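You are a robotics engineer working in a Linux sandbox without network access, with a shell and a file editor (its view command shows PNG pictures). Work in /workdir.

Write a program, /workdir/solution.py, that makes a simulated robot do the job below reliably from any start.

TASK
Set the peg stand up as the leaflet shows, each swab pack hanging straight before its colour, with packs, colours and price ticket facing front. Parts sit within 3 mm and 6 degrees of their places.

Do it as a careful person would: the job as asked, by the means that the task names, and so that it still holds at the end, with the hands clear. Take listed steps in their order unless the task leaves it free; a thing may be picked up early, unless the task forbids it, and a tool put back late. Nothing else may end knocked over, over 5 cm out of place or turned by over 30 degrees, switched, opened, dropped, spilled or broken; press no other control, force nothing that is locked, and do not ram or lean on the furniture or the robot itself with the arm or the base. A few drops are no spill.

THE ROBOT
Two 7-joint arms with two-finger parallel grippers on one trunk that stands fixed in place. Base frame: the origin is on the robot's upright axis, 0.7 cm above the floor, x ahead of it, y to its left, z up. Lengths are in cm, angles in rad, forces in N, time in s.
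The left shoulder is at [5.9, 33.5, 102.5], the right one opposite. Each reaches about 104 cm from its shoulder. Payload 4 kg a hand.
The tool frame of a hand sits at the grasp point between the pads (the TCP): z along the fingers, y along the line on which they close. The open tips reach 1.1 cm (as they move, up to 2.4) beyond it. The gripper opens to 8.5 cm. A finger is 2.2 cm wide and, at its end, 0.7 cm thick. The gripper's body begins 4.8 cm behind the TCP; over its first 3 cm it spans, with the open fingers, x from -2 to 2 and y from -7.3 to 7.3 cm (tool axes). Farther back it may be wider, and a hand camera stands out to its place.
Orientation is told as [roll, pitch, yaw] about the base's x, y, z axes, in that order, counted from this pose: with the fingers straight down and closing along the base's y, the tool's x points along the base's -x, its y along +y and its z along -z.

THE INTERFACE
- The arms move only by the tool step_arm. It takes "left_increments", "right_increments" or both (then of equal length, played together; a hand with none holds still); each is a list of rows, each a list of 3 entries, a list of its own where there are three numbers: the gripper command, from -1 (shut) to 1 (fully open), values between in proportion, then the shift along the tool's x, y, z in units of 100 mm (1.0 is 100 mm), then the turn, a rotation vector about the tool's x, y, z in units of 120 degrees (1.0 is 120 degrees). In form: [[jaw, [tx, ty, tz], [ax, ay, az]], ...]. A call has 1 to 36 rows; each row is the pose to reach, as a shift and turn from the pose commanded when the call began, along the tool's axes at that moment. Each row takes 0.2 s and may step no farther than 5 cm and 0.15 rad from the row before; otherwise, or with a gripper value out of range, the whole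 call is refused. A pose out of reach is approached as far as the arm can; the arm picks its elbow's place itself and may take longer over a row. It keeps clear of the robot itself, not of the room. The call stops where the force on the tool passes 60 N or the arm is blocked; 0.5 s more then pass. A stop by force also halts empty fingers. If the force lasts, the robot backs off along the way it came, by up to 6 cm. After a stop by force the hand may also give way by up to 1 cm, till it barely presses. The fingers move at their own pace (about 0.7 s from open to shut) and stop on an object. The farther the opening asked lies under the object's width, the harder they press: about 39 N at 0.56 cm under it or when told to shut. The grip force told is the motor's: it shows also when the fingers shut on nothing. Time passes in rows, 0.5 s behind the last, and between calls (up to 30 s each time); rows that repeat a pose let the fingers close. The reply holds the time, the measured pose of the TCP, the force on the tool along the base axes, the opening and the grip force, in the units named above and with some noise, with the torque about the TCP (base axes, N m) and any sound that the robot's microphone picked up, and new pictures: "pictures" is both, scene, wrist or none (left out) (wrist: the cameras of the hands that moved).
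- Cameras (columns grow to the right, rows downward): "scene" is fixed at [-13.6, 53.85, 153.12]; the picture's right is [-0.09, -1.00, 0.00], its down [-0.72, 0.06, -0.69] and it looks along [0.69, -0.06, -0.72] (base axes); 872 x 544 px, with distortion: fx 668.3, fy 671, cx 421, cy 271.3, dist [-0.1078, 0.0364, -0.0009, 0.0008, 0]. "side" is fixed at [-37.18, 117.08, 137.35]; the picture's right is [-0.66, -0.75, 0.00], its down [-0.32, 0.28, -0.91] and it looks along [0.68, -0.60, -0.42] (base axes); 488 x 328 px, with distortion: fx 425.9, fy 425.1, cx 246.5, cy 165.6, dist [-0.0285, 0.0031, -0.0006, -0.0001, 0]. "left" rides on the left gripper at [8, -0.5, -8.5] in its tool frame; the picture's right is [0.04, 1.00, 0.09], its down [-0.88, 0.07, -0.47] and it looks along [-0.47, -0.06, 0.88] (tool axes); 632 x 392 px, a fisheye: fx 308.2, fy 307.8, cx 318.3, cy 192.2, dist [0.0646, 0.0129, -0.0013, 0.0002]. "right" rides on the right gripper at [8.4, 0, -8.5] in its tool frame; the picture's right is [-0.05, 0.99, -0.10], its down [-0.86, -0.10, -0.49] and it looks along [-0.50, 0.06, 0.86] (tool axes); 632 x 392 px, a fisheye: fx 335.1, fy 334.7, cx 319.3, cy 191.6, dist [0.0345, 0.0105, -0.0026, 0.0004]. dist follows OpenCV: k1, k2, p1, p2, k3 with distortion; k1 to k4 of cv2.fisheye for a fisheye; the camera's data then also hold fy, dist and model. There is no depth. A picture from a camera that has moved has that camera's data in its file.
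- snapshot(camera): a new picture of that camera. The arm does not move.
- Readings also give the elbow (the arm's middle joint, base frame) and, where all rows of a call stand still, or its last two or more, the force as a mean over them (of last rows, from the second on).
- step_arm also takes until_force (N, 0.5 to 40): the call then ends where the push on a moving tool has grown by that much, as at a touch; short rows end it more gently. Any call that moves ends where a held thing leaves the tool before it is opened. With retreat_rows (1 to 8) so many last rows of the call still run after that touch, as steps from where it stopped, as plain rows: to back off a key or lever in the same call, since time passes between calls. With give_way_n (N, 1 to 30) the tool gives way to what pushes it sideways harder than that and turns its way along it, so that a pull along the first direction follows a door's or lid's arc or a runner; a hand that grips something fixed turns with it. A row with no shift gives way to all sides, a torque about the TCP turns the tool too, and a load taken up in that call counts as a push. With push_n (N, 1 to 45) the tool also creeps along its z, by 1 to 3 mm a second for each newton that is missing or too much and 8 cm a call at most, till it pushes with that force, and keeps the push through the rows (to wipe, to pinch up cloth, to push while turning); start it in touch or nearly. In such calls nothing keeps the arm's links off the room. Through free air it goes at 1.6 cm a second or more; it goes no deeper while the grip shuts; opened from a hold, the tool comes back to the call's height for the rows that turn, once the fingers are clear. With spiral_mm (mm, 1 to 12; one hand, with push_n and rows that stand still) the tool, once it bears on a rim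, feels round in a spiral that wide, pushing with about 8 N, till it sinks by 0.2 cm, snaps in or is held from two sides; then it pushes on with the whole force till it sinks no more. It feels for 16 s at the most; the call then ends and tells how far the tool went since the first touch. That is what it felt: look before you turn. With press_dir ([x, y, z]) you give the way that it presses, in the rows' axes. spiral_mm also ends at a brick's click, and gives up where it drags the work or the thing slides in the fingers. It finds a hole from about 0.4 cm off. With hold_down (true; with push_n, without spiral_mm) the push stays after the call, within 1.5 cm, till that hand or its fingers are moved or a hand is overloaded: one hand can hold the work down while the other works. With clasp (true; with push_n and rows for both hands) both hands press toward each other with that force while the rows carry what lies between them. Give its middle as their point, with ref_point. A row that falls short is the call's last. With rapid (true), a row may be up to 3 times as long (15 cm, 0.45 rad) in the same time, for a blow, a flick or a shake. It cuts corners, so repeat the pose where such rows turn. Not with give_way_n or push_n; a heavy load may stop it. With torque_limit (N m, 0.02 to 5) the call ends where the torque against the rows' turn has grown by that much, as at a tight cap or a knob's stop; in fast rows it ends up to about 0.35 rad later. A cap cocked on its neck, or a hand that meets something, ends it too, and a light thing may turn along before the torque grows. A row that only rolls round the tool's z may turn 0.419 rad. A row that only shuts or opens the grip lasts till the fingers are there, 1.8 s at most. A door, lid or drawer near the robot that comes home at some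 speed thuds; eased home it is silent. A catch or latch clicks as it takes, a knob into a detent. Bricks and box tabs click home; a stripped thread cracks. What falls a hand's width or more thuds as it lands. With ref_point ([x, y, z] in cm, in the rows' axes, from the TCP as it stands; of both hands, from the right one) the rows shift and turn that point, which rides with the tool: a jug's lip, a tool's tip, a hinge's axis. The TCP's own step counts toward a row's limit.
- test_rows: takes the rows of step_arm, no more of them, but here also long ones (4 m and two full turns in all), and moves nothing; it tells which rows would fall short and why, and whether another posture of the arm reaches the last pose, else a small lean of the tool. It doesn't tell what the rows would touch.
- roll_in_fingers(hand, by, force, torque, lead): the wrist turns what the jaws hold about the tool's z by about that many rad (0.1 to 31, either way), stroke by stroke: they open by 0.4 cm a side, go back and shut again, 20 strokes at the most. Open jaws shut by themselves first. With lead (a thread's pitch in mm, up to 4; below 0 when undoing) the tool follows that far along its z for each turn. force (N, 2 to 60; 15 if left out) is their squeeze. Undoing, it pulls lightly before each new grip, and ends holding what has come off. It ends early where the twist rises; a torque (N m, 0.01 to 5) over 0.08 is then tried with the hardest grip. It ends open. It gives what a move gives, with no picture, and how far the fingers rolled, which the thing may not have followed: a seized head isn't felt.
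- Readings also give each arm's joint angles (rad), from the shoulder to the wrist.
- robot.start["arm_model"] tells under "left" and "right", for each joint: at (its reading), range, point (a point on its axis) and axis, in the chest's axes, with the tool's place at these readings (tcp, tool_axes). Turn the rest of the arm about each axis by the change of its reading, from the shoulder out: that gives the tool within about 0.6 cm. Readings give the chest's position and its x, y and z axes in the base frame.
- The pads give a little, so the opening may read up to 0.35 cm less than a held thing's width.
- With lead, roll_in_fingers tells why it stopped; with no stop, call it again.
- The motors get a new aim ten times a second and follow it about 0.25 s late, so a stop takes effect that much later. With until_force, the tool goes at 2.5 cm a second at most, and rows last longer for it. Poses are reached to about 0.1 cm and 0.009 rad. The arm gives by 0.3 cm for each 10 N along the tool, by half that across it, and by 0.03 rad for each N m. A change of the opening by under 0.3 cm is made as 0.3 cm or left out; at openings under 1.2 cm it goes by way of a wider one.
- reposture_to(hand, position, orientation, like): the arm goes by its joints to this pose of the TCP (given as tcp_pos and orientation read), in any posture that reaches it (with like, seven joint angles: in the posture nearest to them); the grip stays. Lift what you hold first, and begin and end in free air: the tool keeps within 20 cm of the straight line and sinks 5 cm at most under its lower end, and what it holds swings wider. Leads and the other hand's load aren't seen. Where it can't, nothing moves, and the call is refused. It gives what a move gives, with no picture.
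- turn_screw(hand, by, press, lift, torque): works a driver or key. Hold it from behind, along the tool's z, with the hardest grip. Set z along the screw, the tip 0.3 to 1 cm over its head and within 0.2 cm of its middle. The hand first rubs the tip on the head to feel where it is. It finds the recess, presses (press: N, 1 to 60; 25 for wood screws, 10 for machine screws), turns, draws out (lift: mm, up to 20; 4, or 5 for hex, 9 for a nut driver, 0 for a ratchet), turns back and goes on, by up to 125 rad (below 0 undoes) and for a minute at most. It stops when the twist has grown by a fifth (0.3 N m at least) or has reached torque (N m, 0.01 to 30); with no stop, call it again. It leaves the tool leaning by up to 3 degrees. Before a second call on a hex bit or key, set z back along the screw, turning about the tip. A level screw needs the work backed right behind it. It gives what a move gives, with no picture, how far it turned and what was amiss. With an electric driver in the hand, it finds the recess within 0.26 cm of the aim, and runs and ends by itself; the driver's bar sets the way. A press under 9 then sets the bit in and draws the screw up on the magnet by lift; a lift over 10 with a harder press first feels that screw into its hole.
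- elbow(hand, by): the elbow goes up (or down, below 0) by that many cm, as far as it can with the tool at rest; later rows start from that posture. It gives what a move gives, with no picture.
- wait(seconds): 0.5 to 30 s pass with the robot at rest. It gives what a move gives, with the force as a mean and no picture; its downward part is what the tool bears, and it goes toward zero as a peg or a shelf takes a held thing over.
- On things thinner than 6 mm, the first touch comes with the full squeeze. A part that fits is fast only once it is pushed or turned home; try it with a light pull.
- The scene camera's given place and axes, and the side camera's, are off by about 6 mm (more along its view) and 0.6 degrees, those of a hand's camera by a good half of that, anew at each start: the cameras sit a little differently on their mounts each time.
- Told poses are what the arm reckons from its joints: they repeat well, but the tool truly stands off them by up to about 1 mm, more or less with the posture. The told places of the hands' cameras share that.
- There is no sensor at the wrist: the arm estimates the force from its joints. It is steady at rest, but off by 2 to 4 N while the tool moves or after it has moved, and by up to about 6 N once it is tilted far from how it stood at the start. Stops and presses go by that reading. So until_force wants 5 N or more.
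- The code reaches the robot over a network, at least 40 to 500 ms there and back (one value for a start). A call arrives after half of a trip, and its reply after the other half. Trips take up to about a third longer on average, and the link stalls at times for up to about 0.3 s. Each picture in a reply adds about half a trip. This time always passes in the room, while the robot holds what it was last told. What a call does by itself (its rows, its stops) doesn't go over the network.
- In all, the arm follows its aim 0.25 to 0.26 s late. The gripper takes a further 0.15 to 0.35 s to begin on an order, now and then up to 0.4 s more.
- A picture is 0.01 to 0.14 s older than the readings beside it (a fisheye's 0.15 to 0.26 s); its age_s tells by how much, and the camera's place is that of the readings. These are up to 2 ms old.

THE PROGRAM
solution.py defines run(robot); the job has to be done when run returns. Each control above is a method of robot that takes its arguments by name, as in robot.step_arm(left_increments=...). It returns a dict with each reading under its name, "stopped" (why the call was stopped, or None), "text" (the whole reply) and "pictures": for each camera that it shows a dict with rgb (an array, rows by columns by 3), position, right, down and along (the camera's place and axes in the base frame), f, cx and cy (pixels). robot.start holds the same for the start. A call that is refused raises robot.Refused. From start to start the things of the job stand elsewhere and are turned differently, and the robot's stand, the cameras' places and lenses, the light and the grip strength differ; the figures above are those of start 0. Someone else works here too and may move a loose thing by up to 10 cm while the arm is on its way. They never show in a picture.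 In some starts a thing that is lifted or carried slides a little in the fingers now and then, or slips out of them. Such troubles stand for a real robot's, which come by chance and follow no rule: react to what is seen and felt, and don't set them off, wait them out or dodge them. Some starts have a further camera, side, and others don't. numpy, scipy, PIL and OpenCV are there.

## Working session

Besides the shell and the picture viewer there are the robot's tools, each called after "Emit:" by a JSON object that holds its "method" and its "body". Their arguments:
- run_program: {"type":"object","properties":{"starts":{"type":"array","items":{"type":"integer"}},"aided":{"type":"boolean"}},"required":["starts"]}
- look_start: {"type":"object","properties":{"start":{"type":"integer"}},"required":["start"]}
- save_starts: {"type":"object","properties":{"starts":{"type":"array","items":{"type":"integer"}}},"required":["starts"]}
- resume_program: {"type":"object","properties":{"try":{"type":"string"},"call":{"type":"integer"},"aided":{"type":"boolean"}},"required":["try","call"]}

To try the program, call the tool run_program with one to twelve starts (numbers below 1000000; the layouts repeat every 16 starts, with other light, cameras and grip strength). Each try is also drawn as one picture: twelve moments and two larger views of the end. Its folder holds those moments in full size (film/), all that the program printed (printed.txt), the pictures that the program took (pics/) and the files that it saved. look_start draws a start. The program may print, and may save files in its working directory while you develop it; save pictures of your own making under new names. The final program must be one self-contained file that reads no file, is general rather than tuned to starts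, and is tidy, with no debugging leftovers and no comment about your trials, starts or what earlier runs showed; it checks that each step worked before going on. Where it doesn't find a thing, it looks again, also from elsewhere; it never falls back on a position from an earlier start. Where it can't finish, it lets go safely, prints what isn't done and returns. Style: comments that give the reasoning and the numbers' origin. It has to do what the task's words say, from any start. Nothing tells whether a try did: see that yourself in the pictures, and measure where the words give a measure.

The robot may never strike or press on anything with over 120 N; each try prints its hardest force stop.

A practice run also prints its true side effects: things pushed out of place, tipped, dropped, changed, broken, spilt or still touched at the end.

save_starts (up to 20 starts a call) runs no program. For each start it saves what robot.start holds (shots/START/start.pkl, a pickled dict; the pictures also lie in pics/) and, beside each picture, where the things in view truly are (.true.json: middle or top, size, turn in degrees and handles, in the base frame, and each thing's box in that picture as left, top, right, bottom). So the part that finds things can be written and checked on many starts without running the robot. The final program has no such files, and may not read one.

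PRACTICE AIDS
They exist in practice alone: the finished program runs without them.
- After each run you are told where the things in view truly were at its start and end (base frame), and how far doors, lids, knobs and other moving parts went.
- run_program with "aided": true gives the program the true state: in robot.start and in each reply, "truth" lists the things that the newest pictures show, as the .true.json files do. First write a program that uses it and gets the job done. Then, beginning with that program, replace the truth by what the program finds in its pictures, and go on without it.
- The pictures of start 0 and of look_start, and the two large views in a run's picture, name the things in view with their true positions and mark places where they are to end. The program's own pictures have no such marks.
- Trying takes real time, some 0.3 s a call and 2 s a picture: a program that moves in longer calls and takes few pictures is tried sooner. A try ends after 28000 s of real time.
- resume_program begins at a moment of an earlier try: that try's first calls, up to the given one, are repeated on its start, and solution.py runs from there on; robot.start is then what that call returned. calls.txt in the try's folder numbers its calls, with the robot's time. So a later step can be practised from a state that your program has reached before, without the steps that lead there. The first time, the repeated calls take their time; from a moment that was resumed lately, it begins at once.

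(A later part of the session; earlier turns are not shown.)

```bash
cd /workdir && cat src/e_bench.py
```

```text
# ---------------------------------------------------------------- looking and getting about

# Poses of the hand in the board's frame: place, the side that the camera is on, and the fingers'
# lean toward that side (degrees). The survey keeps 5 cm over the panel, the tallest part. The
# views of the foot differ in side and lean as much as they can, which shows how the camera sits.
SURVEY = (((-12, -15, 25), 180, 15), ((-36, -12, 25), 180, 15), ((-28, 11, 26), 90, 0),
          ((0, -2, 27), 90, 15), ((24, -6, 25), 90, 20), ((6, -14, 25), 0, 10))
FOOT_VIEWS = (((4, 0, 9), 0, -15), ((0, 0, 10), 0, 25), ((-2, 0, 10), 90, 10),
              ((0, 0, 10), 180, 25), ((-4, 0, 9), 180, -15))
AREA = np.array([(-56, -22), (44, 24)])     # where parts may be: the board and the bench round it


def hand_pose(place, side, lean):
    side, lean = level(np.radians(side)), np.radians(lean)
    return frame(place, side * np.sin(lean) - Z * np.cos(lean), side)


class Thing:
    """A part at a pose."""

    def __init__(self, part, T, merit=1.0):
        self.part, self.pose, self.merit = part, T, merit

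    @property
    def middle(self):
        return apply(self.pose, self.part.middle)

    @property
    def solid(self):
        return self.part.solid.at(self.pose)


class Bench:
    """What is known of the workplace, and the ways to look at it and to move over it."""

    def __init__(self, robot):
        self.robot, self.arm = robot, Arm(robot)
        self.mount, self.white = np.eye(4), (200, 200, 200)
        self.lens = inv(self.arm.tool) @ View(robot.start["pictures"]["left"]).told
        self.board, self.kit = None, Kit(0.97)
        self.loose, self.built = [], []
        self.load = None                    # the Thing in the hand, with its pose in the tool frame

    def obstacles(self, *but):
        things = [thing.solid for thing in self.loose + self.built if thing not in but]
        return sum(things, self.kit.fittings.at(self.board))

    def floor(self, points):
        return self.board[2, 3] + self.kit.floor(apply(inv(self.board), points))

    def body(self):
        """The hand with what it holds, in the tool frame."""
        return hand_boxes(self.arm.opening) + (self.load.solid if self.load else NO_BOXES)

    def room(self, poses):
        """The least room that the hand and its load have at these poses."""
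        body, around = self.body(), self.obstacles() + (self.kit.leaflet + self.kit.ground).at(self.board)
        return min(body.at(T).gap(around) for T in poses)

    def go(self, goal):
        """Go to a pose in free air: directly if it is near and the way is clear, else over the top
        of everything, which is safe even if something has been moved meanwhile."""
        arm = self.arm
        wanted = arm.posture(goal)[0]
        if wanted is None:
            raise Failed("a pose is out of reach")
        way = arm.swing(arm.aim, goal)
        near = norm(goal[:3, 3] - arm.aim[:3, 3]) < 30 and arm.strain(arm.joints) < 2
        if not near or self.room(way) < min(2.5, self.room([arm.aim, goal]) - 0.2):
            def raised(T):
                return arm.within_reach(shift(z=max(height - T[2, 3], 0)) @ T)

            corners = self.body().corners()
            height = self.obstacles().corners()[:, 2].max() + 3.5 - min((corners @ T[2, :3]).min() for T in way)
            start, over = raised(arm.aim), raised(goal)
            self.follow([start] + arm.swing(start, over))
            # Left to itself the arm drifts toward its joints' ends; set it right while up here.
            posture = arm.posture(over, like=wanted)[0]
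            if posture is not None and (not arm.is_at(over) or abs(arm.joints - posture).max() > 0.7):
                arm.reposture(over, posture)
            if not arm.is_at(over):
                raise Failed("the arm did not get over its goal")
            way = [goal]
        self.follow(way + [goal])
        if not arm.is_at(goal):
            raise Failed("the arm fell short of its goal")

    def follow(self, way):
        if not self.arm.line(*way):
            raise Failed(f"the arm was stopped on its way ({self.arm.stopped})")

    # -- pictures

    def look(self):
        picture = self.robot.snapshot(camera="left")["pictures"]["left"]
        return View(picture, self.arm.tool, self.arm.opening).correct(self.mount, self.white)

    def tour(self, poses):
        """Pictures from those of the poses that can be reached, each raised till it has room."""
        views = []
        for T in poses:
            for up in range(0, 20, 3):
                goal = self.arm.within_reach(shift(z=up) @ T)
                if self.room([goal]) > 3 and self.arm.posture(goal)[1] < 3:
                    self.go(goal)
                    views.append(self.look())
                    break
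        return views

    def viewpoint(self, target, direction, distance):
        """A handy pose with the camera that way from the target, as near as there is room for."""
        outward = np.degrees(heading(target - self.arm.shoulder))
        options = []
        for far, side, lean in itertools.product((0, 4, 9, 15), range(-120, 121, 30), (-15, 0, 15, 30, 45)):
            T = hand_pose((0, 0, 0), outward + side, lean)
            T[:3, 3] = target + (distance + far) * unit(direction) - (T @ self.lens)[:3, 3]
            # The target shows best a little above the picture's middle, clear of the fingers.
            across, down, _ = unit(apply(inv(T @ self.lens), target))
            if abs(across) < 0.55 and abs(down + 0.08) < 0.25:
                cost = (self.arm.posture(T)[1] + far / 6 + across ** 2 + 8 * (down + 0.08) ** 2
                        + 0.15 * norm(rotvec(inv(T) @ self.arm.tool)))
                options.append((cost, T))
        for cost, T in sorted(options, key=lambda option: option[0]):
            if cost < 6 and self.room([T, shift(z=8) @ T]) > 3 and np.allclose(self.arm.within_reach(T), T):
                return T
        return None

    def look_at(self, target, directions, distance):
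        views = []
        for direction in directions:
            T = self.viewpoint(target, direction, distance)
            views += self.tour([] if T is None else [T])
        return views

    # -- the board and the camera

    def fit_foot(self, views, reaches, rise):
        """Fit the foot's pose, the kit's scale and the camera's mount to all the views at once."""
        def board(x):
            return self.board @ shift(*x[:3]) @ turn(x[3] * Z)

        x, share = fit(self.kit.foot, views, lambda x: board(x) @ np.diag([1 + x[4]] * 3 + [1]),
                       (3, 3, rise, 0.06, 0.03) + (0.4,) * 3 + (0.007,) * 3, reaches,
                       sum((thing.solid for thing in self.loose), NO_BOXES), lambda x: nudge(x[5:]))
        self.board, self.kit, self.mount = board(x), Kit(self.kit.scale * (1 + x[4])), nudge(x[5:])
        log("foot", x, share, self.kit.scale, self.board[:3, 3], np.degrees(heading(self.board[:3, 0])))  #dev
        return share

    def find_board(self):
        """Find the board roughly from the fixed cameras, then exactly from above, and its parts."""
        pictures = [View(picture) for picture in self.robot.start["pictures"].values()]
        heights = self.arm.shoulder[2] - np.arange(20, 42, 2)
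        for _ in range(3):
            self.board = rough_boards(pictures, self.arm.shoulder, heights)[0]
            views = self.tour([self.board @ hand_pose(*view) for view in SURVEY])
            if views and self.fit_foot(views, (30, 22, 15, 10, 6, 4, 3, 2), 2) > 0.5:
                break
            pictures += views
            self.kit, self.mount = Kit(0.97), np.eye(4)
        else:
            raise Failed("the stand's foot was not found")
        # The brighter part of the board's label, between its letters, is white paper.
        label = plane(self.board, *self.kit.scale * np.linspace((-5, -12.8), (5, -11.4), 20).T).reshape(-1, 3)
        colours = np.concatenate([sample(view.rgb, view.pixels(label)) for view in views])
        self.white = np.median(colours[colours[:, 2] >= np.quantile(colours[:, 2], 0.7)], 0)
        self.take_stock([view.correct(self.mount, self.white) for view in views])
        views += self.tour([self.board @ hand_pose(*view) for view in FOOT_VIEWS])
        self.fit_foot(views, (14, 9, 6, 4, 3, 2), 2)
        if self.touch_foot():
            self.fit_foot(views, (14, 9, 6, 4, 3, 2), 0.01)

    def touch_foot(self):
        """Feel the foot's height: pictures can hardly tell it from the camera's shift along its view."""
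        arm = self.arm
        touch = self.board @ hand_pose((FOOT_TOP * self.kit.scale + tip_reach(0)) * Z, 90, 0)
        self.go(shift(z=6) @ touch)
        arm.grip(0)
        self.follow([shift(z=1.2) @ touch])
        felt = not arm.line(shift(z=-0.9) @ touch, step=0.1, until_force=6)
        log("touch", felt, arm.tool[2, 3] - touch[2, 3], arm.force)  #dev
        if felt:
            self.board = shift(z=arm.tool[2, 3] - touch[2, 3]) @ self.board
        self.follow([shift(z=6) @ touch])
        arm.grip(FULL_OPENING)
        return felt

    # -- the parts

    def find(self, part, views, area):
        """Bring the list of loose things up to date for this part in this area of the board's frame."""
        def in_area(thing):
            place = apply(inv(self.board), thing.middle)[:2]
            return ((place > area[0] - 1) & (place < area[1] + 1)).all()

        self.loose = [thing for thing in self.loose if thing.part.name != part.name or not in_area(thing)]
        hook, cell, found = part.name == "hook", 0.4, []
        # A hook may rest askew across an edge; the other parts stand on their undersides.
        doubt = (0.5, 0.5, 0.5, 0.06, 0.06, 0.06) if hook else (0.5, 0.5, 0.05, 0.02, 0.005, 0.1)
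        grid = plane(np.eye(4), *(np.arange(*ends, cell) for ends in area.T))
        height = part.stances[0][1]
        grid[..., 2] = self.kit.floor(grid) + height
        for spot in spots(part.paint, views, apply(self.board, grid), cell, 7 if hook else 3):
            showing = [view for view in views if view.paint_at(part.paint, spot[None])[0, 1] > 0.5]
            nearest = sorted(showing, key=lambda view: norm(view.camera[:3, 3] - spot))[:4]
            for stance, _ in part.stances:
                T = search(part, nearest, pose(spot - height * Z) @ stance, 0.5 * hook, self.floor)
                T, share = refine(part, nearest, T, self.obstacles(), doubt)
                found.append(Thing(part, T, share ** 2 * cover(part, nearest, T[None])[0]))
                found[-1].dev = share, nearest  #dev
        for thing in sorted(found, key=lambda thing: -thing.merit):
            if thing.merit > 0.07 and in_area(thing) and all(
                    norm(thing.middle - other.middle) > max(0.6 * part.size[0], 2.2)
                    for other in self.loose if other.part.name == part.name):
                self.loose.append(thing)
                report(self, "found", thing, thing.dev[1], thing.dev[0], sorted([round(float(t.merit), 2) for t in found if norm(t.middle - thing.middle) < 2.2])[::-1][:3])  #dev

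    def take_stock(self, views):
        kit, done = self.kit, [thing.part.name for thing in self.built]
        self.loose = []
        for part in (kit.panel, *kit.packs.values(), kit.ticket, kit.hook):
            if done.count(part.name) < (len(NOTCHES) if part is kit.hook else 1):
                self.find(part, views, AREA)

    def inspect(self, thing):
        """Look closely from three sides for a part where it was last seen, and round about.

        Gives the nearest such thing that is there now, or None.
        """
        part = self.kit.named(thing.part.name)
        if part is self.kit.hook:
            across, target, distance = level(heading(thing.middle - self.arm.shoulder) + QUARTER), thing.middle, 20
        else:
            across, target = thing.pose[:3, 1], apply(thing.pose, 0.7 * part.size[2] * Z)
            distance = 16 + 0.5 * part.size[2]
        across = across * np.sign(across @ ((self.arm.tool @ self.lens)[:3, 3] - target))
        views = self.look_at(target, [Z + 0.5 * across, Z, Z - 0.5 * across], distance)
        place = apply(inv(self.board), thing.middle)[:2]
        if len(views) < 2:
            raise Failed(f"there is no room to look at the {part.name}")
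        self.find(part, views, (place + [[-11], [11]]).clip(*AREA))
        near = [other for other in self.loose if other.part is part and norm((other.middle - target)[:2]) < 13]
        thing = min(near, key=lambda other: norm(other.middle - target), default=None)
        if thing and part is not self.kit.hook and frontness(part, views, thing.pose) < 0:
            thing.pose = thing.pose @ turn(np.pi * Z)
        return thing
```

```bash
cd /workdir && cat src/f_job.py
```

```text
# ---------------------------------------------------------------- taking and holding

SPARE = 0.8     # the jaws come to a part, and leave it, at least this much wider than it is
# Free places to stand a hook on, in front of the rail and the foot and on the bench at the left.
RESTS = ((-25, -10), (-12, -10), (3, -10), (-45, -4), (-45, 8))


class Grasp:
    """A way to hold a part: the tool's pose in the part's frame and the width between the pads.

    The hand comes from, and goes to, a pose that lies by back along the fingers.
    """

    def __init__(self, tips, fingers, camera, width, cost=0.0, squeeze=0.8, back=5.5):
        self.pose = frame(tips, fingers, camera) @ shift(z=-tip_reach(width))
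        self.width, self.cost, self.shut, self.back = width, cost, max(width - squeeze, 0), back


def grasps(part, scale):
    """The ways to hold a part. A lean is the fingers' angle from the part's own downward."""
    def leaning(side, degrees):
        return -Z * np.cos(np.radians(degrees)) - side * np.sin(np.radians(degrees))

    wide, thick, high = part.size
    if part.name.endswith("pack"):
        return [Grasp((0, -1.45, high - 5.7), leaning(-Y, 12), Y, 4.4 * scale, squeeze=0.3, back=8)]
    if part.name == "panel":
        return [Grasp((wide / 2 - 6) * side + (high - 3.4) * Z, -Z, side, thick) for side in (X, -X)]
    if part.name == "ticket":
        return [Grasp((wide / 2 - 1.05) * side + (high - 1.25) * Z, leaning(side, lean), Z, thick,
                      (65 - lean) / 15, back=3.5) for side in (X, -X) for lean in (50, 55, 60, 65)]
    by_faces = [Grasp(-past * side + up * scale * Z, leaning(side, lean), camera * (side - Z), thick, cost)
                for side in (X, -X) for camera in (1, -1)
                for lean, past, up, cost in ((0, 0, 1.7, 0), (0, 0, 2.9, 1.5), (45, -0.15, 1.8, 1),
                                             (60, 0.15, 2.35, 1.5), (90, 0.55, 2.7, 2))]
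    by_sides = [Grasp((0, y, up * scale), leaning(-Y, lean), camera * np.cross(X, leaning(-Y, lean)), wide, 1)
                for lean, y, up in ((0, -0.5, 1.7), (45, -0.2, 1.9), (135, -0.2, 1.9)) for camera in (1, -1)]
    return by_faces + by_sides


class Handler(Bench):
    """Takes parts, watches them in the fingers and lets them go."""

    def effort(self, T, grasp, but=None):
        """How awkward it is to have a part at T in this grasp; infinite if it can't be done."""
        tools = [T @ grasp.pose @ shift(z=-back) for back in (0, grasp.back)]
        if tools[0][2, 2] > 0.1:
            return np.inf
        strain = max(self.arm.posture(tool)[1] for tool in tools)
        if strain > 3:
            return np.inf
        # Packs hang so close together that there is no choice about the room between them.
        packs = self.built[4:] if but and but.part.name.endswith("pack") else []
        around = self.obstacles(but, *packs) + (self.kit.leaflet + self.kit.ground).at(self.board)
        room = min(hand_boxes(grasp.width + SPARE).at(tool).gap(around) for tool in tools)
        return strain + 0.3 / room if room > 0.12 else np.inf

    def plan(self, thing, goals):
        """The cheapest way to one of the goals: its cost, the first grasp, and the pose in which
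        to put the thing down if it has to be taken anew on the way."""
        options = grasps(thing.part, self.kit.scale)
        first = np.array([grasp.cost + self.effort(thing.pose, grasp, thing) for grasp in options])
        onward = last = np.array([min(self.effort(T, grasp, thing) for T in goals) for grasp in options])
        log("plan", first, "\n     ", last)  #dev
        if (first + last).min() > 5 and np.isfinite(first).any():
            rests = self.rests(thing)
            table = np.array([[grasp.cost / 2 + self.effort(T, grasp, thing) for grasp in options] for T in rests])
            for _ in range(2):
                via = table + (table + onward).min(1, keepdims=True) + (1 if thing.part.name == "hook" else 4)
                onward = np.minimum(last, via.min(0))
        best = np.argmin(first + onward)
        rest = rests[via[:, best].argmin()] if onward[best] < last[best] else None
        log("chosen", best, (first + onward)[best], None if rest is None else (inv(self.board) @ rest)[:3].round(1).tolist())  #dev
        return (first + onward)[best], options[best], rest

    def rests(self, thing):
        """Poses in which the thing could be put down, at the two places with the most room."""
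        around, places = self.obstacles(thing), np.array(RESTS) * self.kit.scale
        places = sorted((self.board @ shift(*place, self.kit.floor(place)) for place in places),
                        key=lambda T: -min(Boxes(T, (1, 1, 1)).gap(around), 2.5))[:2]
        poses = [T @ turn(angle * Z) @ stance for T in places for stance, _ in thing.part.stances[:4]
                 for angle in np.radians(np.arange(0, 360, 45))]
        return [T for T in poses if thing.part.solid.at(T).gap(around) > 0.7]

    def take(self, thing, grasp, lift=3.0):
        """Grip the thing and lift it, checking at each step that it is there."""
        arm, part, around = self.arm, thing.part, self.obstacles(thing)
        tool = thing.pose @ grasp.pose
        spare = max((2.0, 1.5, 1.1, SPARE),
                    key=lambda s: min(hand_boxes(grasp.width + s).at(tool).gap(around), s / 2))
        arm.grip(grasp.width + spare)
        self.go(tool @ shift(z=-grasp.back))
        view = self.look()
        T, share = refine(part, [view], thing.pose, around, (0.05,) * 3 + (0.003,) * 3, part.middle)
        report(self, "hover", Thing(part, T), [view], share, cover(part, [view], T[None]), spare, (T - thing.pose)[:3, 3])  #dev
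        if share < 0.3 or cover(part, [view], T[None])[0] < 0.15:
            raise Failed("it is no longer where it was seen")
        if not arm.line(T @ grasp.pose, until_force=10):
            raise Failed("the fingers met something on their way to it")
        arm.grip(grasp.shut)
        log("gripped", arm.opening, grasp.width, arm.force)  #dev
        if abs(arm.opening - grasp.width) > 0.4:
            raise Failed("the fingers did not close on it")
        self.loose.remove(thing)
        self.load, self.grasp = Thing(part, inv(grasp.pose)), grasp
        if not arm.line(shift(z=lift) @ arm.aim, until_force=20):
            raise Failed(f"it did not lift freely ({arm.stopped})")
        self.check_load()

    def check_load(self):
        """See how the load lies in the fingers, where it can only slide and turn along the pads."""
        view, part = self.look(), self.load.part
        found = []
        for start in (inv(self.grasp.pose), self.load.pose):
            x, share = fit(part, [view], lambda x: view.tool @ nudge(x) @ start,
                           (0.2, 0.05, 0.2, 0.003, 0.05, 0.003), (16, 12, 8, 5, 3, 2), self.obstacles())
            found.append(Thing(part, nudge(x) @ start, share - 0.08 * len(found)))
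        self.load = max(found, key=lambda thing: thing.merit)
        D = self.load.pose @ self.grasp.pose  #dev
        report(self, "load", Thing(part, view.tool @ self.load.pose, self.load.merit), [view], D[:3, 3].round(2), np.degrees(rotvec(D)).round(1), cover(part, [view], (view.tool @ self.load.pose)[None]), self.arm.opening)  #dev
        if self.load.merit < 0.2:
            raise Failed("it is not seen in the fingers")
        return view

    def holding(self, T):
        """The tool's pose with the load at T."""
        return T @ inv(self.load.pose)

    def held(self):
        return Thing(self.load.part, self.arm.tool @ self.load.pose)

    def release(self):
        """Open the fingers and draw them back; the load is a loose thing again."""
        thing = self.held()
        "pack" in thing.part.name and self.look()  #dev
        self.arm.grip(self.grasp.width + SPARE)
        self.load = None
        self.loose.append(thing)
        "pack" in thing.part.name and self.look()  #dev
        self.follow([self.arm.aim @ shift(z=-self.grasp.back)])
        return thing

    def put_down(self, T):
        self.go(self.holding(shift(z=3) @ T))
        self.check_load()
        self.follow([self.holding(shift(z=0.8) @ T)])
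        self.arm.line(self.holding(shift(z=-0.5) @ T), step=0.2, until_force=6)
        return self.release()

    def locate(self, name, skip):
        """A loose thing of this name, seen from near; the whole bench is searched if need be."""
        for again in range(3):
            # Hooks that lie need the room at the notches most, so they come first.
            known = sorted((thing for thing in self.loose if thing.part.name == name),
                           key=lambda thing: (thing.pose[2, 2] > 0.7, round(thing.middle[0])))
            if known:
                thing = self.inspect(known[skip % len(known)])
                if thing:
                    return thing
            self.take_stock(self.tour([self.board @ shift(3 * again, 3 * again) @ hand_pose(*view) for view in SURVEY]))
        raise Failed("it was not found")

    def fetch(self, name, goals, skip):
        """Get such a part into the hand, held so that it can go to one of the goals."""
        thing = self.locate(name, skip)
        for _ in range(4):
            cost, grasp, rest = self.plan(thing, goals)
            if not np.isfinite(cost):
                raise Failed("there is no way to take it as it lies")
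            self.take(thing, grasp)
            if rest is None:
                return
            thing = self.inspect(self.put_down(rest))
            if not thing:
                break
        raise Failed("it did not stay as it was put down")


# ---------------------------------------------------------------- the job

PANEL_DEPTH, TICKET_DEPTH, NOTCH_DEPTH = 2.0, 1.3, 1.6
PACK_Y, PACK_LEAN, HOLE_PLAY = -2.94 + 0.05, np.radians(5), 0.4
ROCKING = 0.05
STEPS = ("panel", "hook", "hook", "hook", "blue pack", "green pack", "orange pack", "ticket")


class Job(Handler):

    def places(self, name):
        """The free places for such a part: the thing that takes it, and its pose in that one's frame."""
        k, foot = self.kit.scale, Thing(self.kit.foot, self.board)
        if name == "panel":
            return [(foot, shift(0, PANEL_Y * k, (FOOT_TOP - PANEL_DEPTH) * k))]
        if name == "ticket":
            return [(foot, shift(0, TICKET_Y * k, (FOOT_TOP - TICKET_DEPTH) * k))]
        panel, hooks = self.built[0], self.built[1:4]
        if name == "hook":
            homes = [shift(x * k, 0, (NOTCH_FLOOR - HOOK_SLOT) * k) for x in NOTCHES]
            return [(panel, home) for home in homes
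                    if all(norm((panel.pose @ home - hook.pose)[:3, 3]) > 2 for hook in hooks)]
        hooks.sort(key=lambda hook: hook.middle @ panel.pose[:3, 0])
        hook = hooks[self.stripes.index(name.split()[0])]
        return [(hook, self.on_peg(PACK_Y * k, HOLE_PLAY * k))]

    def on_peg(self, y, drop):
        """A hanging pack's pose in the hook's frame, with its hole by drop under the peg's axis."""
        k = self.kit.scale
        height = np.interp(-y, -PEG[:, 1] * k, PEG[:, 2] * k) - drop
        return shift(0, y, height) @ turn(PACK_LEAN * X) @ shift(z=-PACK_HOLE * k)

    def measure(self, base, views):
        """Bring up to date the pose of the thing that takes a part.

        The foot shifts a little between its stops. The panel rocks in its slot with all that it
        bears, so the fit starts from several leans.
        """
        others = sum((thing.solid for thing in self.loose + self.built if thing is not base),
                     self.held().solid if self.load else NO_BOXES)
        starts, doubt = [base.pose], (0.1, 0.1, 0.01, 1e-4, 1e-4, 0.003)
        if base in self.built:
            others += self.kit.foot.boxes.at(self.board)
            panel, (along, back) = self.built[0].pose, self.board[:3, :2].T
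            pivot, top = apply(panel, PANEL_DEPTH / 2 * Z), 2 * base.part.middle
            starts += [turn((lean + panel[:3, 2] @ back) * along, pivot) @ base.pose
                       for lean in np.linspace(-ROCKING, ROCKING, 7)]
            doubt = ((0.02, 0.05, 0.02, 0.01, 1e-4, 0.003) if base is self.built[0]
                     else (0.1, 0.2, 0.03, 0.005, 0.003, 0.02))
        fits = [refine(base.part, views, T, others, doubt) for T in starts]
        T, share = max(fits, key=lambda fitted: fitted[1] + 0.12 * (fitted is fits[0]))
        report(self, "base", Thing(base.part, T), views, share)  #dev
        if share > 0.4:
            if base in self.built:
                sway = (apply(base.pose, top) - apply(T, top)) @ back / (apply(T, top) - pivot)[2]
                for thing in self.built:
                    thing.pose = turn(sway * along, pivot) @ thing.pose
            base.pose = T

    def seat(self, base, home):
        """Lower the load into its slot or notch, one corner first."""
        arm, part, k = self.arm, self.load.part, self.kit.scale
        hook = part.name == "hook"
        depth, rise, press = {"panel": (PANEL_DEPTH * k, 1.4, 0.3), "hook": (NOTCH_DEPTH * k, 0.6, 0.2),
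                              "ticket": (TICKET_DEPTH * k, 1.5, 0.8)}[part.name]
        legs = HOOK_SLOT * k * hook
        side = np.sign(apply(self.grasp.pose, (2, 0, -10))[0]) * (-1 if hook else 1)
        corner, inset = np.array([side * part.size[0] / 2, 0, legs]), 0.45 * rise

        def at(x, y, z, tilt=1):
            """The tool's pose with the leading corner so far from its corner of the opening."""
            return self.holding(base.pose @ home @ shift(side * x, y, depth + z)
                                @ turn(tilt * side * rise / part.size[0] * Y, corner))

        def corners():
            """How far the two lower corners are from their places."""
            both = np.array([corner, corner * (-1, 1, 1)])
            return apply(inv(base.pose @ home) @ self.held().pose, both) - both

        def now(tag, *more):  #dev
            log(tag, *more, ((corners()[0] - depth * Z) * (side, 1, 1)).round(2), round(corners()[1, 2] - depth, 2), (arm.force @ self.board[:3, :3]).round(1))  #dev

        self.go(at(-inset, -3, legs + 2.5))
        self.check_load()
        for y in (0, 0.06, -0.06, 0, 0.12, -0.12, 0.18, -0.18, 0.24, -0.24):
            self.follow([at(-inset, 0, legs + 0.8)])
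            self.measure(base, [self.check_load()])
            self.follow([at(-inset, y, legs + 0.5)])
            if not arm.line(at(-inset, y, -rise / 2), step=0.2, until_force=6):
                now("blocked", y)  #dev
                continue
            now("entered", y)  #dev
            wall = 0
            if not arm.line(at(press, y, -rise / 2), step=0.12, until_force=6):
                wall = side * corners()[0, 0]
            now("slid", wall)  #dev
            arm.line(at(wall + min(press, 0.25), y, -0.6 * rise, 0), step=0.15, angle=0.04)
            now("upright")  #dev
            arm.line(at(wall, y, -0.9 * depth, 0), at(wall, y, -depth - 0.6, 0), step=0.2, until_force=8)
            now("home")  #dev
            self.check_load()
            now("seen")  #dev
            if corners()[:, 2].max() < 0.5:
                return
            self.follow([shift(z=depth + legs + 0.5 - corners()[:, 2].min()) @ arm.aim])
        raise Failed("it did not go in")

    def square_up(self):
        """Lean the panel back by the hook just seated, and bring it upright again.

        That levers its lower edge against the slot's front wall, so that the packs' weight finds
        no play in which to tip it forward.
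        """
        k, (along, back) = self.kit.scale, self.board[:3, :2].T
        pivot = apply(self.board, (0, PANEL_Y * k, (FOOT_TOP - PANEL_DEPTH / 2) * k))
        lean = unit(self.held().middle - pivot) @ back
        self.arm.line(*[turn((lean - to) * along, pivot) @ self.arm.tool for to in (1.1 * ROCKING, 0.1 * ROCKING)],
                      step=0.15, angle=0.04)
        log("squared", lean, self.arm.force @ self.board[:3, :3])  #dev
        panel = self.built[0].pose
        for thing in self.built:
            thing.pose = turn((panel[:3, 2] @ back) * along, pivot) @ thing.pose

    def before_peg(self, hook, y, drop):
        """The tool's pose with the pack there on the hook's peg, square to the board."""
        T = hook.pose @ self.on_peg(y, drop)
        return turn(rotvec(self.board @ inv(hook.pose)), apply(T, PACK_HOLE * self.kit.scale * Z)) @ T

    def thread(self, hook):
        """Bring the pack's hole over the peg, as far as its place."""
        k = self.kit.scale
        tip = PEG[1, 1] * k

        def at(y, drop):
            return self.holding(self.before_peg(hook, y, drop))

        self.go(at(tip - 3.5, 0))
        self.check_load()
        for drop in (0, 0.3, -0.3):
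            self.follow([at(tip - 0.8, drop)])
            self.measure(hook, [self.check_load()])
            before = self.load.pose
            went = self.arm.line(at(tip - 0.4, drop), at(PACK_Y * k, drop), step=0.3, angle=0.04, until_force=6)
            log("thread", went, self.arm.force @ self.board[:3, :3])  #dev
            self.measure(hook, [self.check_load()])
            if went and norm(rotvec(inv(before) @ self.load.pose)) < 0.12:
                return
        self.follow([at(tip - 2, drop)])
        raise Failed("its hole did not go over the peg")

    def hang(self, hook):
        """Lower the threaded pack till the peg bears it."""
        k = self.kit.scale
        self.arm.line(*[self.holding(self.before_peg(hook, PACK_Y * k, drop)) for drop in (0.1, HOLE_PLAY * k + 0.1)],
                      step=0.15, angle=0.04)
        log("lowered", self.arm.force @ self.board[:3, :3])  #dev

    def review(self, thing, base, home):
        """Look at a thing that was just let go; gives how far it is shifted and turned from its place."""
        part, pack = thing.part, thing.part.name.endswith("pack")
        anchor = PACK_HOLE * self.kit.scale * Z * pack
        target = apply(thing.pose, 0.8 * part.size[2] * Z)
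        for aside, distance in ((0.45, 18), (0.2, 22)):
            # From the front a pack's edges are lost against its own colour on the panel.
            views = self.look_at(target, [self.board[:3, :3] @ (x, 0.05 if pack else -0.5, 1) for x in (aside, -aside)], distance)
            self.measure(base, views)
            place = self.before_peg(base, PACK_Y * self.kit.scale, HOLE_PLAY * self.kit.scale) if pack else base.pose @ home
            T, share = refine(part, views, place, self.obstacles(thing), (0.2, 0.3, 0.3, 0.03, 0.04, 0.08), anchor, (14, 10, 7, 5, 3, 2))
            if part.name == "panel":
                T, share = max([(T, share)] + [refine(part, views, place @ turn(lean * X), self.obstacles(thing), (0.2, 0.1, 0.3, 0.03, 0.04, 0.08))
                                               for lean in (-ROCKING, ROCKING)], key=lambda fitted: fitted[1])
            off = inv(place) @ T
            report(self, "review", Thing(part, T), views, share, cover(part, views, T[None]), (apply(off, anchor) - anchor).round(2), np.degrees(rotvec(off)).round(1))  #dev
            if share > 0.4:
                thing.pose = T
                if part.name == "panel":
                    self.stripes = stripes(views, T, self.kit.scale)
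                return apply(off, anchor) - anchor, rotvec(off)
        raise Failed("it is not seen at its place")

    def install(self, name, attempt):
        places, pack = self.places(name), name.endswith("pack")
        if not self.load:
            self.fetch(name, [base.pose @ home for base, home in places], attempt // 2)
        base, home = min(places, key=lambda place: self.effort(place[0].pose @ place[1], self.grasp))
        if pack:
            self.thread(base)
        for leeway in (1, 1.3, 1.7):
            if pack:
                self.hang(base)
            else:
                self.seat(base, home)
            if name == "hook":
                self.square_up()
            thing = self.release()
            shifted, turned = map(abs, self.review(thing, base, home))
            if (shifted[1] < 0.2 * leeway and turned[2] < 0.045 * leeway if pack else shifted[2] < 0.45) and turned.max() < 0.11:
                self.loose.remove(thing)
                self.built.append(thing)
                return
            log("AGAIN")  #dev
            self.take(thing, self.grasp, 0.3 if pack else 4)
        raise Failed("it does not stay in its place")

    def recover(self):
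        """Get the hand clear after a step went wrong, and note it if the load is gone."""
        arm = self.arm
        if self.load and arm.opening < self.grasp.shut + 0.08:
            self.loose.append(self.held())
            self.loose[-1].pose[2, 3] = self.board[2, 3]
            self.load = None
        if not self.load:
            arm.grip(arm.opening + SPARE)
        self.follow([shift(z=3) @ arm.aim])

    def run(self):
        if self.board is None:  #dev
            self.find_board()
            checkpoint(self, "board")  #dev
        for name in STEPS[len(self.built):]:
            for attempt in range(3):
                try:
                    log("=====", name, attempt)  #dev
                    self.install(name, attempt)
                    checkpoint(self, "s%d" % len(self.built))  #dev
                    break
                except Failed as trouble:
                    print(f"{name}: {trouble}")
                    log("TROUBLE", name, trouble)  #dev
                    self.recover()
            else:
                return
```

```bash
cd /workdir && cat src/z_dev.py; for f in sub crops hist truth hk t20 t21 t16; do echo "#### $f"; cat tmp/$f.py; done; ls runs shots
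```

```text
import pickle, time, traceback, os, inspect as _insp
np.set_printoptions(precision=3,suppress=True,linewidth=220)
_D=dict(n=0,t=0,pics=[],truth={},k=0,out=None)
def log(*a):
    if _D['out'] is None: _D['out']=open('dbg.txt','w')
    print('[%d %.0fs]'%(_D['n'],_D['t']),*[round(float(x),3) if isinstance(x,(float,np.floating)) else x for x in a],file=_D['out'],flush=True)
class Rec:
    def __init__(s,r): s._r=r; s.start=r.start; s.Refused=r.Refused
    def __getattr__(s,name):
        f=getattr(s._r,name)
        def call(**k):
            _D['n']+=1; d=f(**k); _D['t']=d.get('time_s',_D['t'])
            if name=='snapshot':
                a=_D['job'].arm; _D['truth']=d.get('truth',[])
                _D['pics'].append(dict(tag='/'.join(x.function for x in _insp.stack(0)[2:6]),n=_D['n'],pic=d['pictures'][k['camera']],tool=a.tool,w=a.opening,truth=d.get('truth',[])))
            else:
                extra=[l for l in d['text'].split('\n') if not l.startswith(('left','right','time_s','chest'))]
                if d['stopped'] or extra: log('   >>',str(d['stopped'])[:50 if 'changed by as' in str(d['stopped']) else 200],[l[:150] for l in extra if str(d['stopped'])[:20] not in l])
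            return d
        return call
def _crop(v,part,T,centre,half):
    c=v.pixels(apply(T,centre)[None])[0]; k=160/half
    A=np.array([[k,0,k*(half-c[0])],[0,k,k*(half-c[1])]]); im=cv2.warpAffine((255*(v.rgb*200/v.white/255).clip(0,1)**.7).astype(np.uint8)[:,:,::-1],A,(320,320),flags=cv2.INTER_CUBIC)
    P=apply(T,part.outline(apply(inv(T),v.camera[:3,3]))[0]); P=P[~v.fingers.hide(P,v.camera[:3,3])]
    for p in v.pixels(P): cv2.circle(im,tuple(np.int32((A@np.r_[p,1])*16).tolist()),16,(255,0,255) if 'green' in part.name else (0,255,0),-1,cv2.LINE_AA,4)
    return im
def report(job,tag,thing,views,*more):
    T=thing.pose; C=thing.part.solid.corners(); c=(C.min(0)+C.max(0))/2; mid=apply(T,c); key=thing.part.name.split()[0]
    tr=[t for t in _D['truth'] if key in t['name'].split()]; e=''
    if tr:
        t=min(tr,key=lambda t:norm(t['centre']-mid)); e='ERR %s yaw %.0f/%s tilt %.0f/%s'%(((mid-t['centre'])@job.board[:3,:3]).round(2),np.degrees(heading(T[:3,0])),t.get('yaw'),np.degrees(np.arccos(T[2,2].clip(-1,1))),t.get('tilt'))
    L=inv(job.board)@T; log('#%d'%_D['k'],tag,thing.part.name,'m%.2f'%thing.merit,L[:3,3].round(2),np.degrees(rotvec(L)).round(1),*more,e)
    for v in views[:3]:
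        px=v.pixels(apply(T,C)).clip(0,(632,392)); im=_crop(v,thing.part,T,c,np.clip(abs(px-v.pixels(mid[None])).max()*1.15,30,200))
        cv2.putText(im,'%d %s'%(_D['k'],tag),(3,14),0,.5,(0,255,255),1,cv2.LINE_AA); _D.setdefault('crops',[]).append((_D['k'],tag,thing.part.name,cv2.imencode('.jpg',im)[1]))
    _D['k']+=1
def checkpoint(job,name):
    r=job.robot; job.robot=job.arm.robot=None
    for t in job.loose+job.built: t.__dict__.pop('dev',None)
    def flat(t): return None if t is None else (t.part.name,t.pose,t.merit)
    st={k:v for k,v in job.__dict__.items() if k not in('arm','kit','loose','built','load','grasp')}
    pickle.dump((st,job.arm.__dict__,job.kit.scale,[flat(t) for t in job.loose],[flat(t) for t in job.built],flat(job.load),_D['n']),open('cp_%s.pkl'%name,'wb'))
    job.robot=job.arm.robot=r; log('CHECKPOINT',name,'cpu %.0f'%time.process_time())
def restore(path,robot):
    st,arm,k,loose,built,load,n=pickle.load(open(path,'rb')); job=Job.__new__(Job); job.__dict__.update(st); job.arm=Arm.__new__(Arm); job.arm.__dict__.update(arm); job.kit=Kit(k)
    mk=lambda t:t and Thing(job.kit.named(t[0]),*t[1:]); job.loose=[mk(t) for t in loose]; job.built=[mk(t) for t in built]; job.load=mk(load); job.robot=job.arm.robot=robot; _D['n']=n
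    return job
def run(robot):
    robot=Rec(robot); job=_D['job']=restore(RESUME,robot) if RESUME else Job(robot)
    try: job.run()
    except Exception: log(traceback.format_exc()); raise
    finally:
        pickle.dump(_D['pics'],open('log.pkl','wb')); pickle.dump(_D.get('crops',[]),open('crops.pkl','wb')); checkpoint(job,'end')
#### sub
def sub(f,*pairs):
    f='/workdir/src/'+f; s=open(f).read()
    for a,b in pairs:
        assert s.count(a)==1,(f,a,s.count(a)); s=s.replace(a,b)
    open(f,'w').write(s)
def span(f,a,b,new):
    f='/workdir/src/'+f; s=open(f).read(); assert s.count(a)==1,(a,s.count(a)); i=s.index(a); j=s.index(b,i+1) if b else len(s)
    open(f,'w').write(s[:i]+new+s[j:])
#### crops
import sys,pickle,cv2,numpy as np,glob,re
# crops.py 'run glob' regex-on-"k tag name" [cols]
ims=[]
for d in sorted(glob.glob('/workdir/runs/'+sys.argv[1])):
    for k,tag,name,j in pickle.load(open(d+'/crops.pkl','rb')):
        if re.search(sys.argv[2],f'{k} {tag} {name}'):
            im=cv2.imdecode(j,1); cv2.putText(im,d.split('start')[-1],(3,314),0,.5,(0,255,255),1,cv2.LINE_AA); ims.append(im)
print(len(ims)); ims=ims[:30]; cols=min(6,len(ims))
while len(ims)%cols: ims.append(ims[0]*0)
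cv2.imwrite('/workdir/tmp/a.jpg',np.vstack([np.hstack(ims[i:i+cols]) for i in range(0,len(ims),cols)]))
#### hist
import sys,pickle,glob,numpy as np,re
# hist.py glob regex : truth history in the (true) foot frame, unscaled
for d in sorted(glob.glob('/workdir/runs/'+sys.argv[1])):
    last=None; L=pickle.load(open(d+'/log.pkl','rb')); st,_,k,*_=pickle.load(open(d+'/cp_end.pkl','rb')); B=st['board'].copy(); print(d[-11:],round(k,3))
    for e in L:
        for t in e['truth']:
            if t['name']=='stand foot': B[:3,3]=np.array(t['centre'])-(0,0,1.3*k)
        cur=[(t['name'][:5],(((np.array(t['centre'])-B[:3,3])@B[:3,:3])/k).round(2).tolist(),round((t['yaw']-np.degrees(np.arctan2(B[1,0],B[0,0]))+180)%360-180),t.get('tilt')) for t in e['truth'] if re.search(sys.argv[2],t['name']) and 'yaw' in t]
        if len(sys.argv)>3: cur=[c for c in cur if abs(c[1][0])<9 and abs(c[1][1])<5.5]
        if cur and cur!=last: print('  ',e['n'],e['tag'][:32],*[c for c in cur if not last or c not in last]); last=cur
#### truth
import json,glob,numpy as np,pickle,sys
for s in map(int,sys.argv[1:]):
    T={}
    for f in glob.glob(f'shots/{s}/pics/*.true.json'):
        for t in json.load(open(f))['things']:
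            T[(t['name'],tuple(t['centre']))]=t
    d=pickle.load(open(f'shots/{s}/start.pkl','rb'))
    b=[t for t in T.values() if t['name'] in('stand foot','peg stand board')]
    sc=[t for t in T.values() if t['name']=='back panel'][0]['size'][0]/19
    if not b:
        g=[t for t in T.values() if t['name'].startswith('green')][0]
        a=np.radians(g['yaw']);R=np.array([[np.cos(a),-np.sin(a)],[np.sin(a),np.cos(a)]])
        b=dict(yaw=g['yaw'],centre=list(np.array(g['centre'][:2])-R@[30.5,-.5]*sc),foot_top_z=g['foot_top_z'])
    else: b=sorted(b,key=lambda t:t['name'])[-1]
    a=np.radians(b['yaw']);R=np.array([[np.cos(a),-np.sin(a)],[np.sin(a),np.cos(a)]])
    print('start',s,np.round(b['centre'],1),b['yaw'],'sc %.3f'%sc,b['foot_top_z'],d['left_tcp_pos'],d['right_tcp_pos'],'side' in d['pictures'])
    for k in sorted(T):
        t=T[k]
        if t is b: continue
        p=R.T@(np.array(t['centre'][:2])-b['centre'][:2])
        print('   %-12s'%t['name'][:16],np.round(p/sc,1),(t['yaw']-b['yaw']+180)%360-180,t['tilt'],np.round(np.array(t['foot_top_z'])-b['foot_top_z'][0],1))
#### hk
from dv import *
import re,glob,lib
lib.log=lambda *a:None; lib.report=lambda *a:None
def vec(s): return np.array(s.split(),float)
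def cases(pat='01[34]*',name='hook',tag='found'):
    for d in sorted(glob.glob('/workdir/runs/'+pat)):
        st,L=runlog(d.split('/')[-1]); idx={e['n']:i for i,e in enumerate(L)}
        for l in open(d+'/dbg.txt'):
            m=re.match(r'\[(\d+) .*#(\d+) %s (%s) m([\d.]+) \[(.*?)\] \[(.*?)\].*ERR \[(.*?)\]'%(tag,name),l)
            if not m or int(m[1]) not in idx: continue
            i=idx[int(m[1])]
            if tag=='found' and 'inspect' not in L[i]['tag']: continue
            E=[e for e in L[max(i-2,0):i+1] if e['tag']==L[i]['tag']] if tag in('found','review') else [L[i]]
            yield dict(id=d.split('/')[-1][1:].replace('_start','/')+'#'+m[2],name=m[3],st=st,V=[e['v'] for e in E],T=st['board']@pose(vec(m[5]))@turn(np.radians(vec(m[6]))),err=vec(m[7]),truth=L[i]['truth'])
#### t20
from hk import *
from multiprocessing import Pool
cv2.setNumThreads(1)
def one(pat):
  out=[]
  for c in cases(pat):
    J=Bench.__new__(Bench); J.board=c['st']['board']; J.kit=K=Kit(c['st']['k']); J.loose=[]; J.built=[]
    place=apply(inv(J.board)@c['T'],K.hook.middle)[:2]; R=[]
    lib.report=lambda job,tag,th,v,share,m:R.append((th,share,m))
    J.find(K.hook,c['V'],(place+[[-11],[11]]).clip(*AREA)); s=''
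    for th,share,m in R:
        C=K.hook.solid.corners(); mid=apply(th.pose,(C.min(0)+C.max(0))/2); e=min(norm(t['centre']-mid) for t in c['truth'] if 'hook' in t['name'])
        s+=' %s%.2f %s'%('BAD(%s %s)'%(c['id'],apply(inv(J.board),th.middle).round()) if e>.45 else '',share,str(m[:2]).replace(' ','').replace('0.','.'))
    out.append(s or 'NONE '+c['id'])
  return out
if __name__=='__main__':
  with Pool(2) as p:
    for o in p.map(one,[d.split('/')[-1] for d in sorted(glob.glob('/workdir/runs/'+sys.argv[1]))]): print(*o,sep=' |')
#### t21
from hk import *
cv2.setNumThreads(1)
name,tag=sys.argv[1:3]; C=[c for c in cases('014*',name,tag) if norm(c['err'])<.45]; key=name.split()[-1]
for b in eval(sys.argv[3]):
    if isinstance(b,tuple): lib.PEG_RADIUS=b[1]; lib.PB[key]=b[0]
    else: lib.PB[key]=b
    R=[]
    for c in C:
        p=Kit(c['st']['k']).named(c['name']); T,share=refine(p,c['V'],c['T'],Kit(c['st']['k']).fittings.at(c['st']['board']),(.5,)*3+((.06,)*3 if tag=='found' else (.01,)*3),p.middle)
        Cn=p.solid.corners(); mid=apply(T,(Cn.min(0)+Cn.max(0))/2); e=min(((mid-t['centre'])@c['st']['board'][:3,:3] for t in c['truth'] if key in t['name']),key=norm)
        R.append((share,fit.bias,*e))
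    R=np.array(R); print(name,tag,len(R),b,R.mean(0),R.std(0))
#### t16
from dv import *
import lib,json,glob
_l=lib.log; lib.log=lambda *a:None
class R: pass
def job(s):
    T={}
    for f in glob.glob(f'/workdir/shots/{s}/pics/*.true.json'):
        for t in json.load(open(f))['things']: T[(t['name'],tuple(t['centre']))]=t
    T=list(T.values()); r=R(); r.start=pickle.load(open(f'/workdir/shots/{s}/start.pkl','rb')); J=Job(r)
    k=[t for t in T if t['name']=='back panel'][0]['size'][0]/19; J.kit=K=Kit(k); f=[t for t in T if t['name']=='stand foot']
    J.board=tpose(f[0],k) if f else tpose([t for t in T if t['name'].startswith('green')][0],k)@shift(-30.5*k,-.2*k)
    for t in T:
        n={'back panel':'panel','peg hook':'hook','price ticket':'ticket'}.get(t['name'],t['name'].replace(' swab','') if 'pack' in t['name'] else None)
        if not n: continue
        P=tpose(t,k)
        if t['tilt']>45:
            P=pose(t['centre'])@turn(np.random.default_rng(s).uniform(0,6.28)*Z)@turn(QUARTER*Y)@shift(0,2.5*k,-1.9*k)
        J.loose.append(Thing(K.named(n),P))
    J.stripes=COLOURS; return J
if __name__=='__main__':
  for s in range(16):
    J=job(s); out=[]
    for name in STEPS:
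        th=sorted([t for t in J.loose if t.part.name==name],key=lambda t:(t.pose[2,2]>.7,round(t.middle[0])))[0]
        P=J.places(name); G=[b.pose@h for b,h in P]; t0=time.time(); c,g,rest=J.plan(th,G)
        i=[np.allclose(g.pose,o.pose) for o in grasps(th.part,J.kit.scale)].index(True)
        out.append('%s%s %.1f g%d%s'%(name[:2],'L' if th.pose[2,2]<.7 else '',c,i,' REST %.0fs'%(time.time()-t0) if rest is not None else ''))
        T=min(G,key=lambda T:J.effort(T,g,th))
        if name=='ticket':
            hb=hand_boxes(g.width+1); st=sum((t.solid for t in J.built),NO_BOXES)
            out.append(np.array([hb.at(T@shift(x,0,z)@g.pose).gap(st) for x,z in ((0,0),(-.7,.7),(-.7,2.2))]))
            if s in(3,): print([[round(float(v),1) for v in (J.effort(th.pose,o,th),J.effort(T,o,th),hb.at(T@shift(-.7,0,2.2)@turn(.12*Y*np.sign(o.pose[0,3]),(6,0,0))@o.pose).gap(st))] for o in grasps(th.part,J.kit.scale)])
        J.loose.remove(th); th.pose=T; J.built.append(th)
    print(s,*out,sep=' | ')
runs:
002_start15
004_start4
005_start0
005_start1
005_start10
005_start11
005_start13
005_start14
005_start2
005_start3
005_start5
005_start6
005_start7
005_start8
006_start4
007_start4
008_start5
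009_start0
010_start0
011_start0
012_start0
012_start9
013_start0
013_start2
013_start5
013_start6
014_start1
014_start14
014_start3
014_start4
014_start7
014_start8

shots:
0
1
10
11
12
13
14
15
16
17
18
19
2
20
21
22
23
24
25
26
27
28
29
3
30
31
32
33
34
35
4
5
6
7
8
9
```

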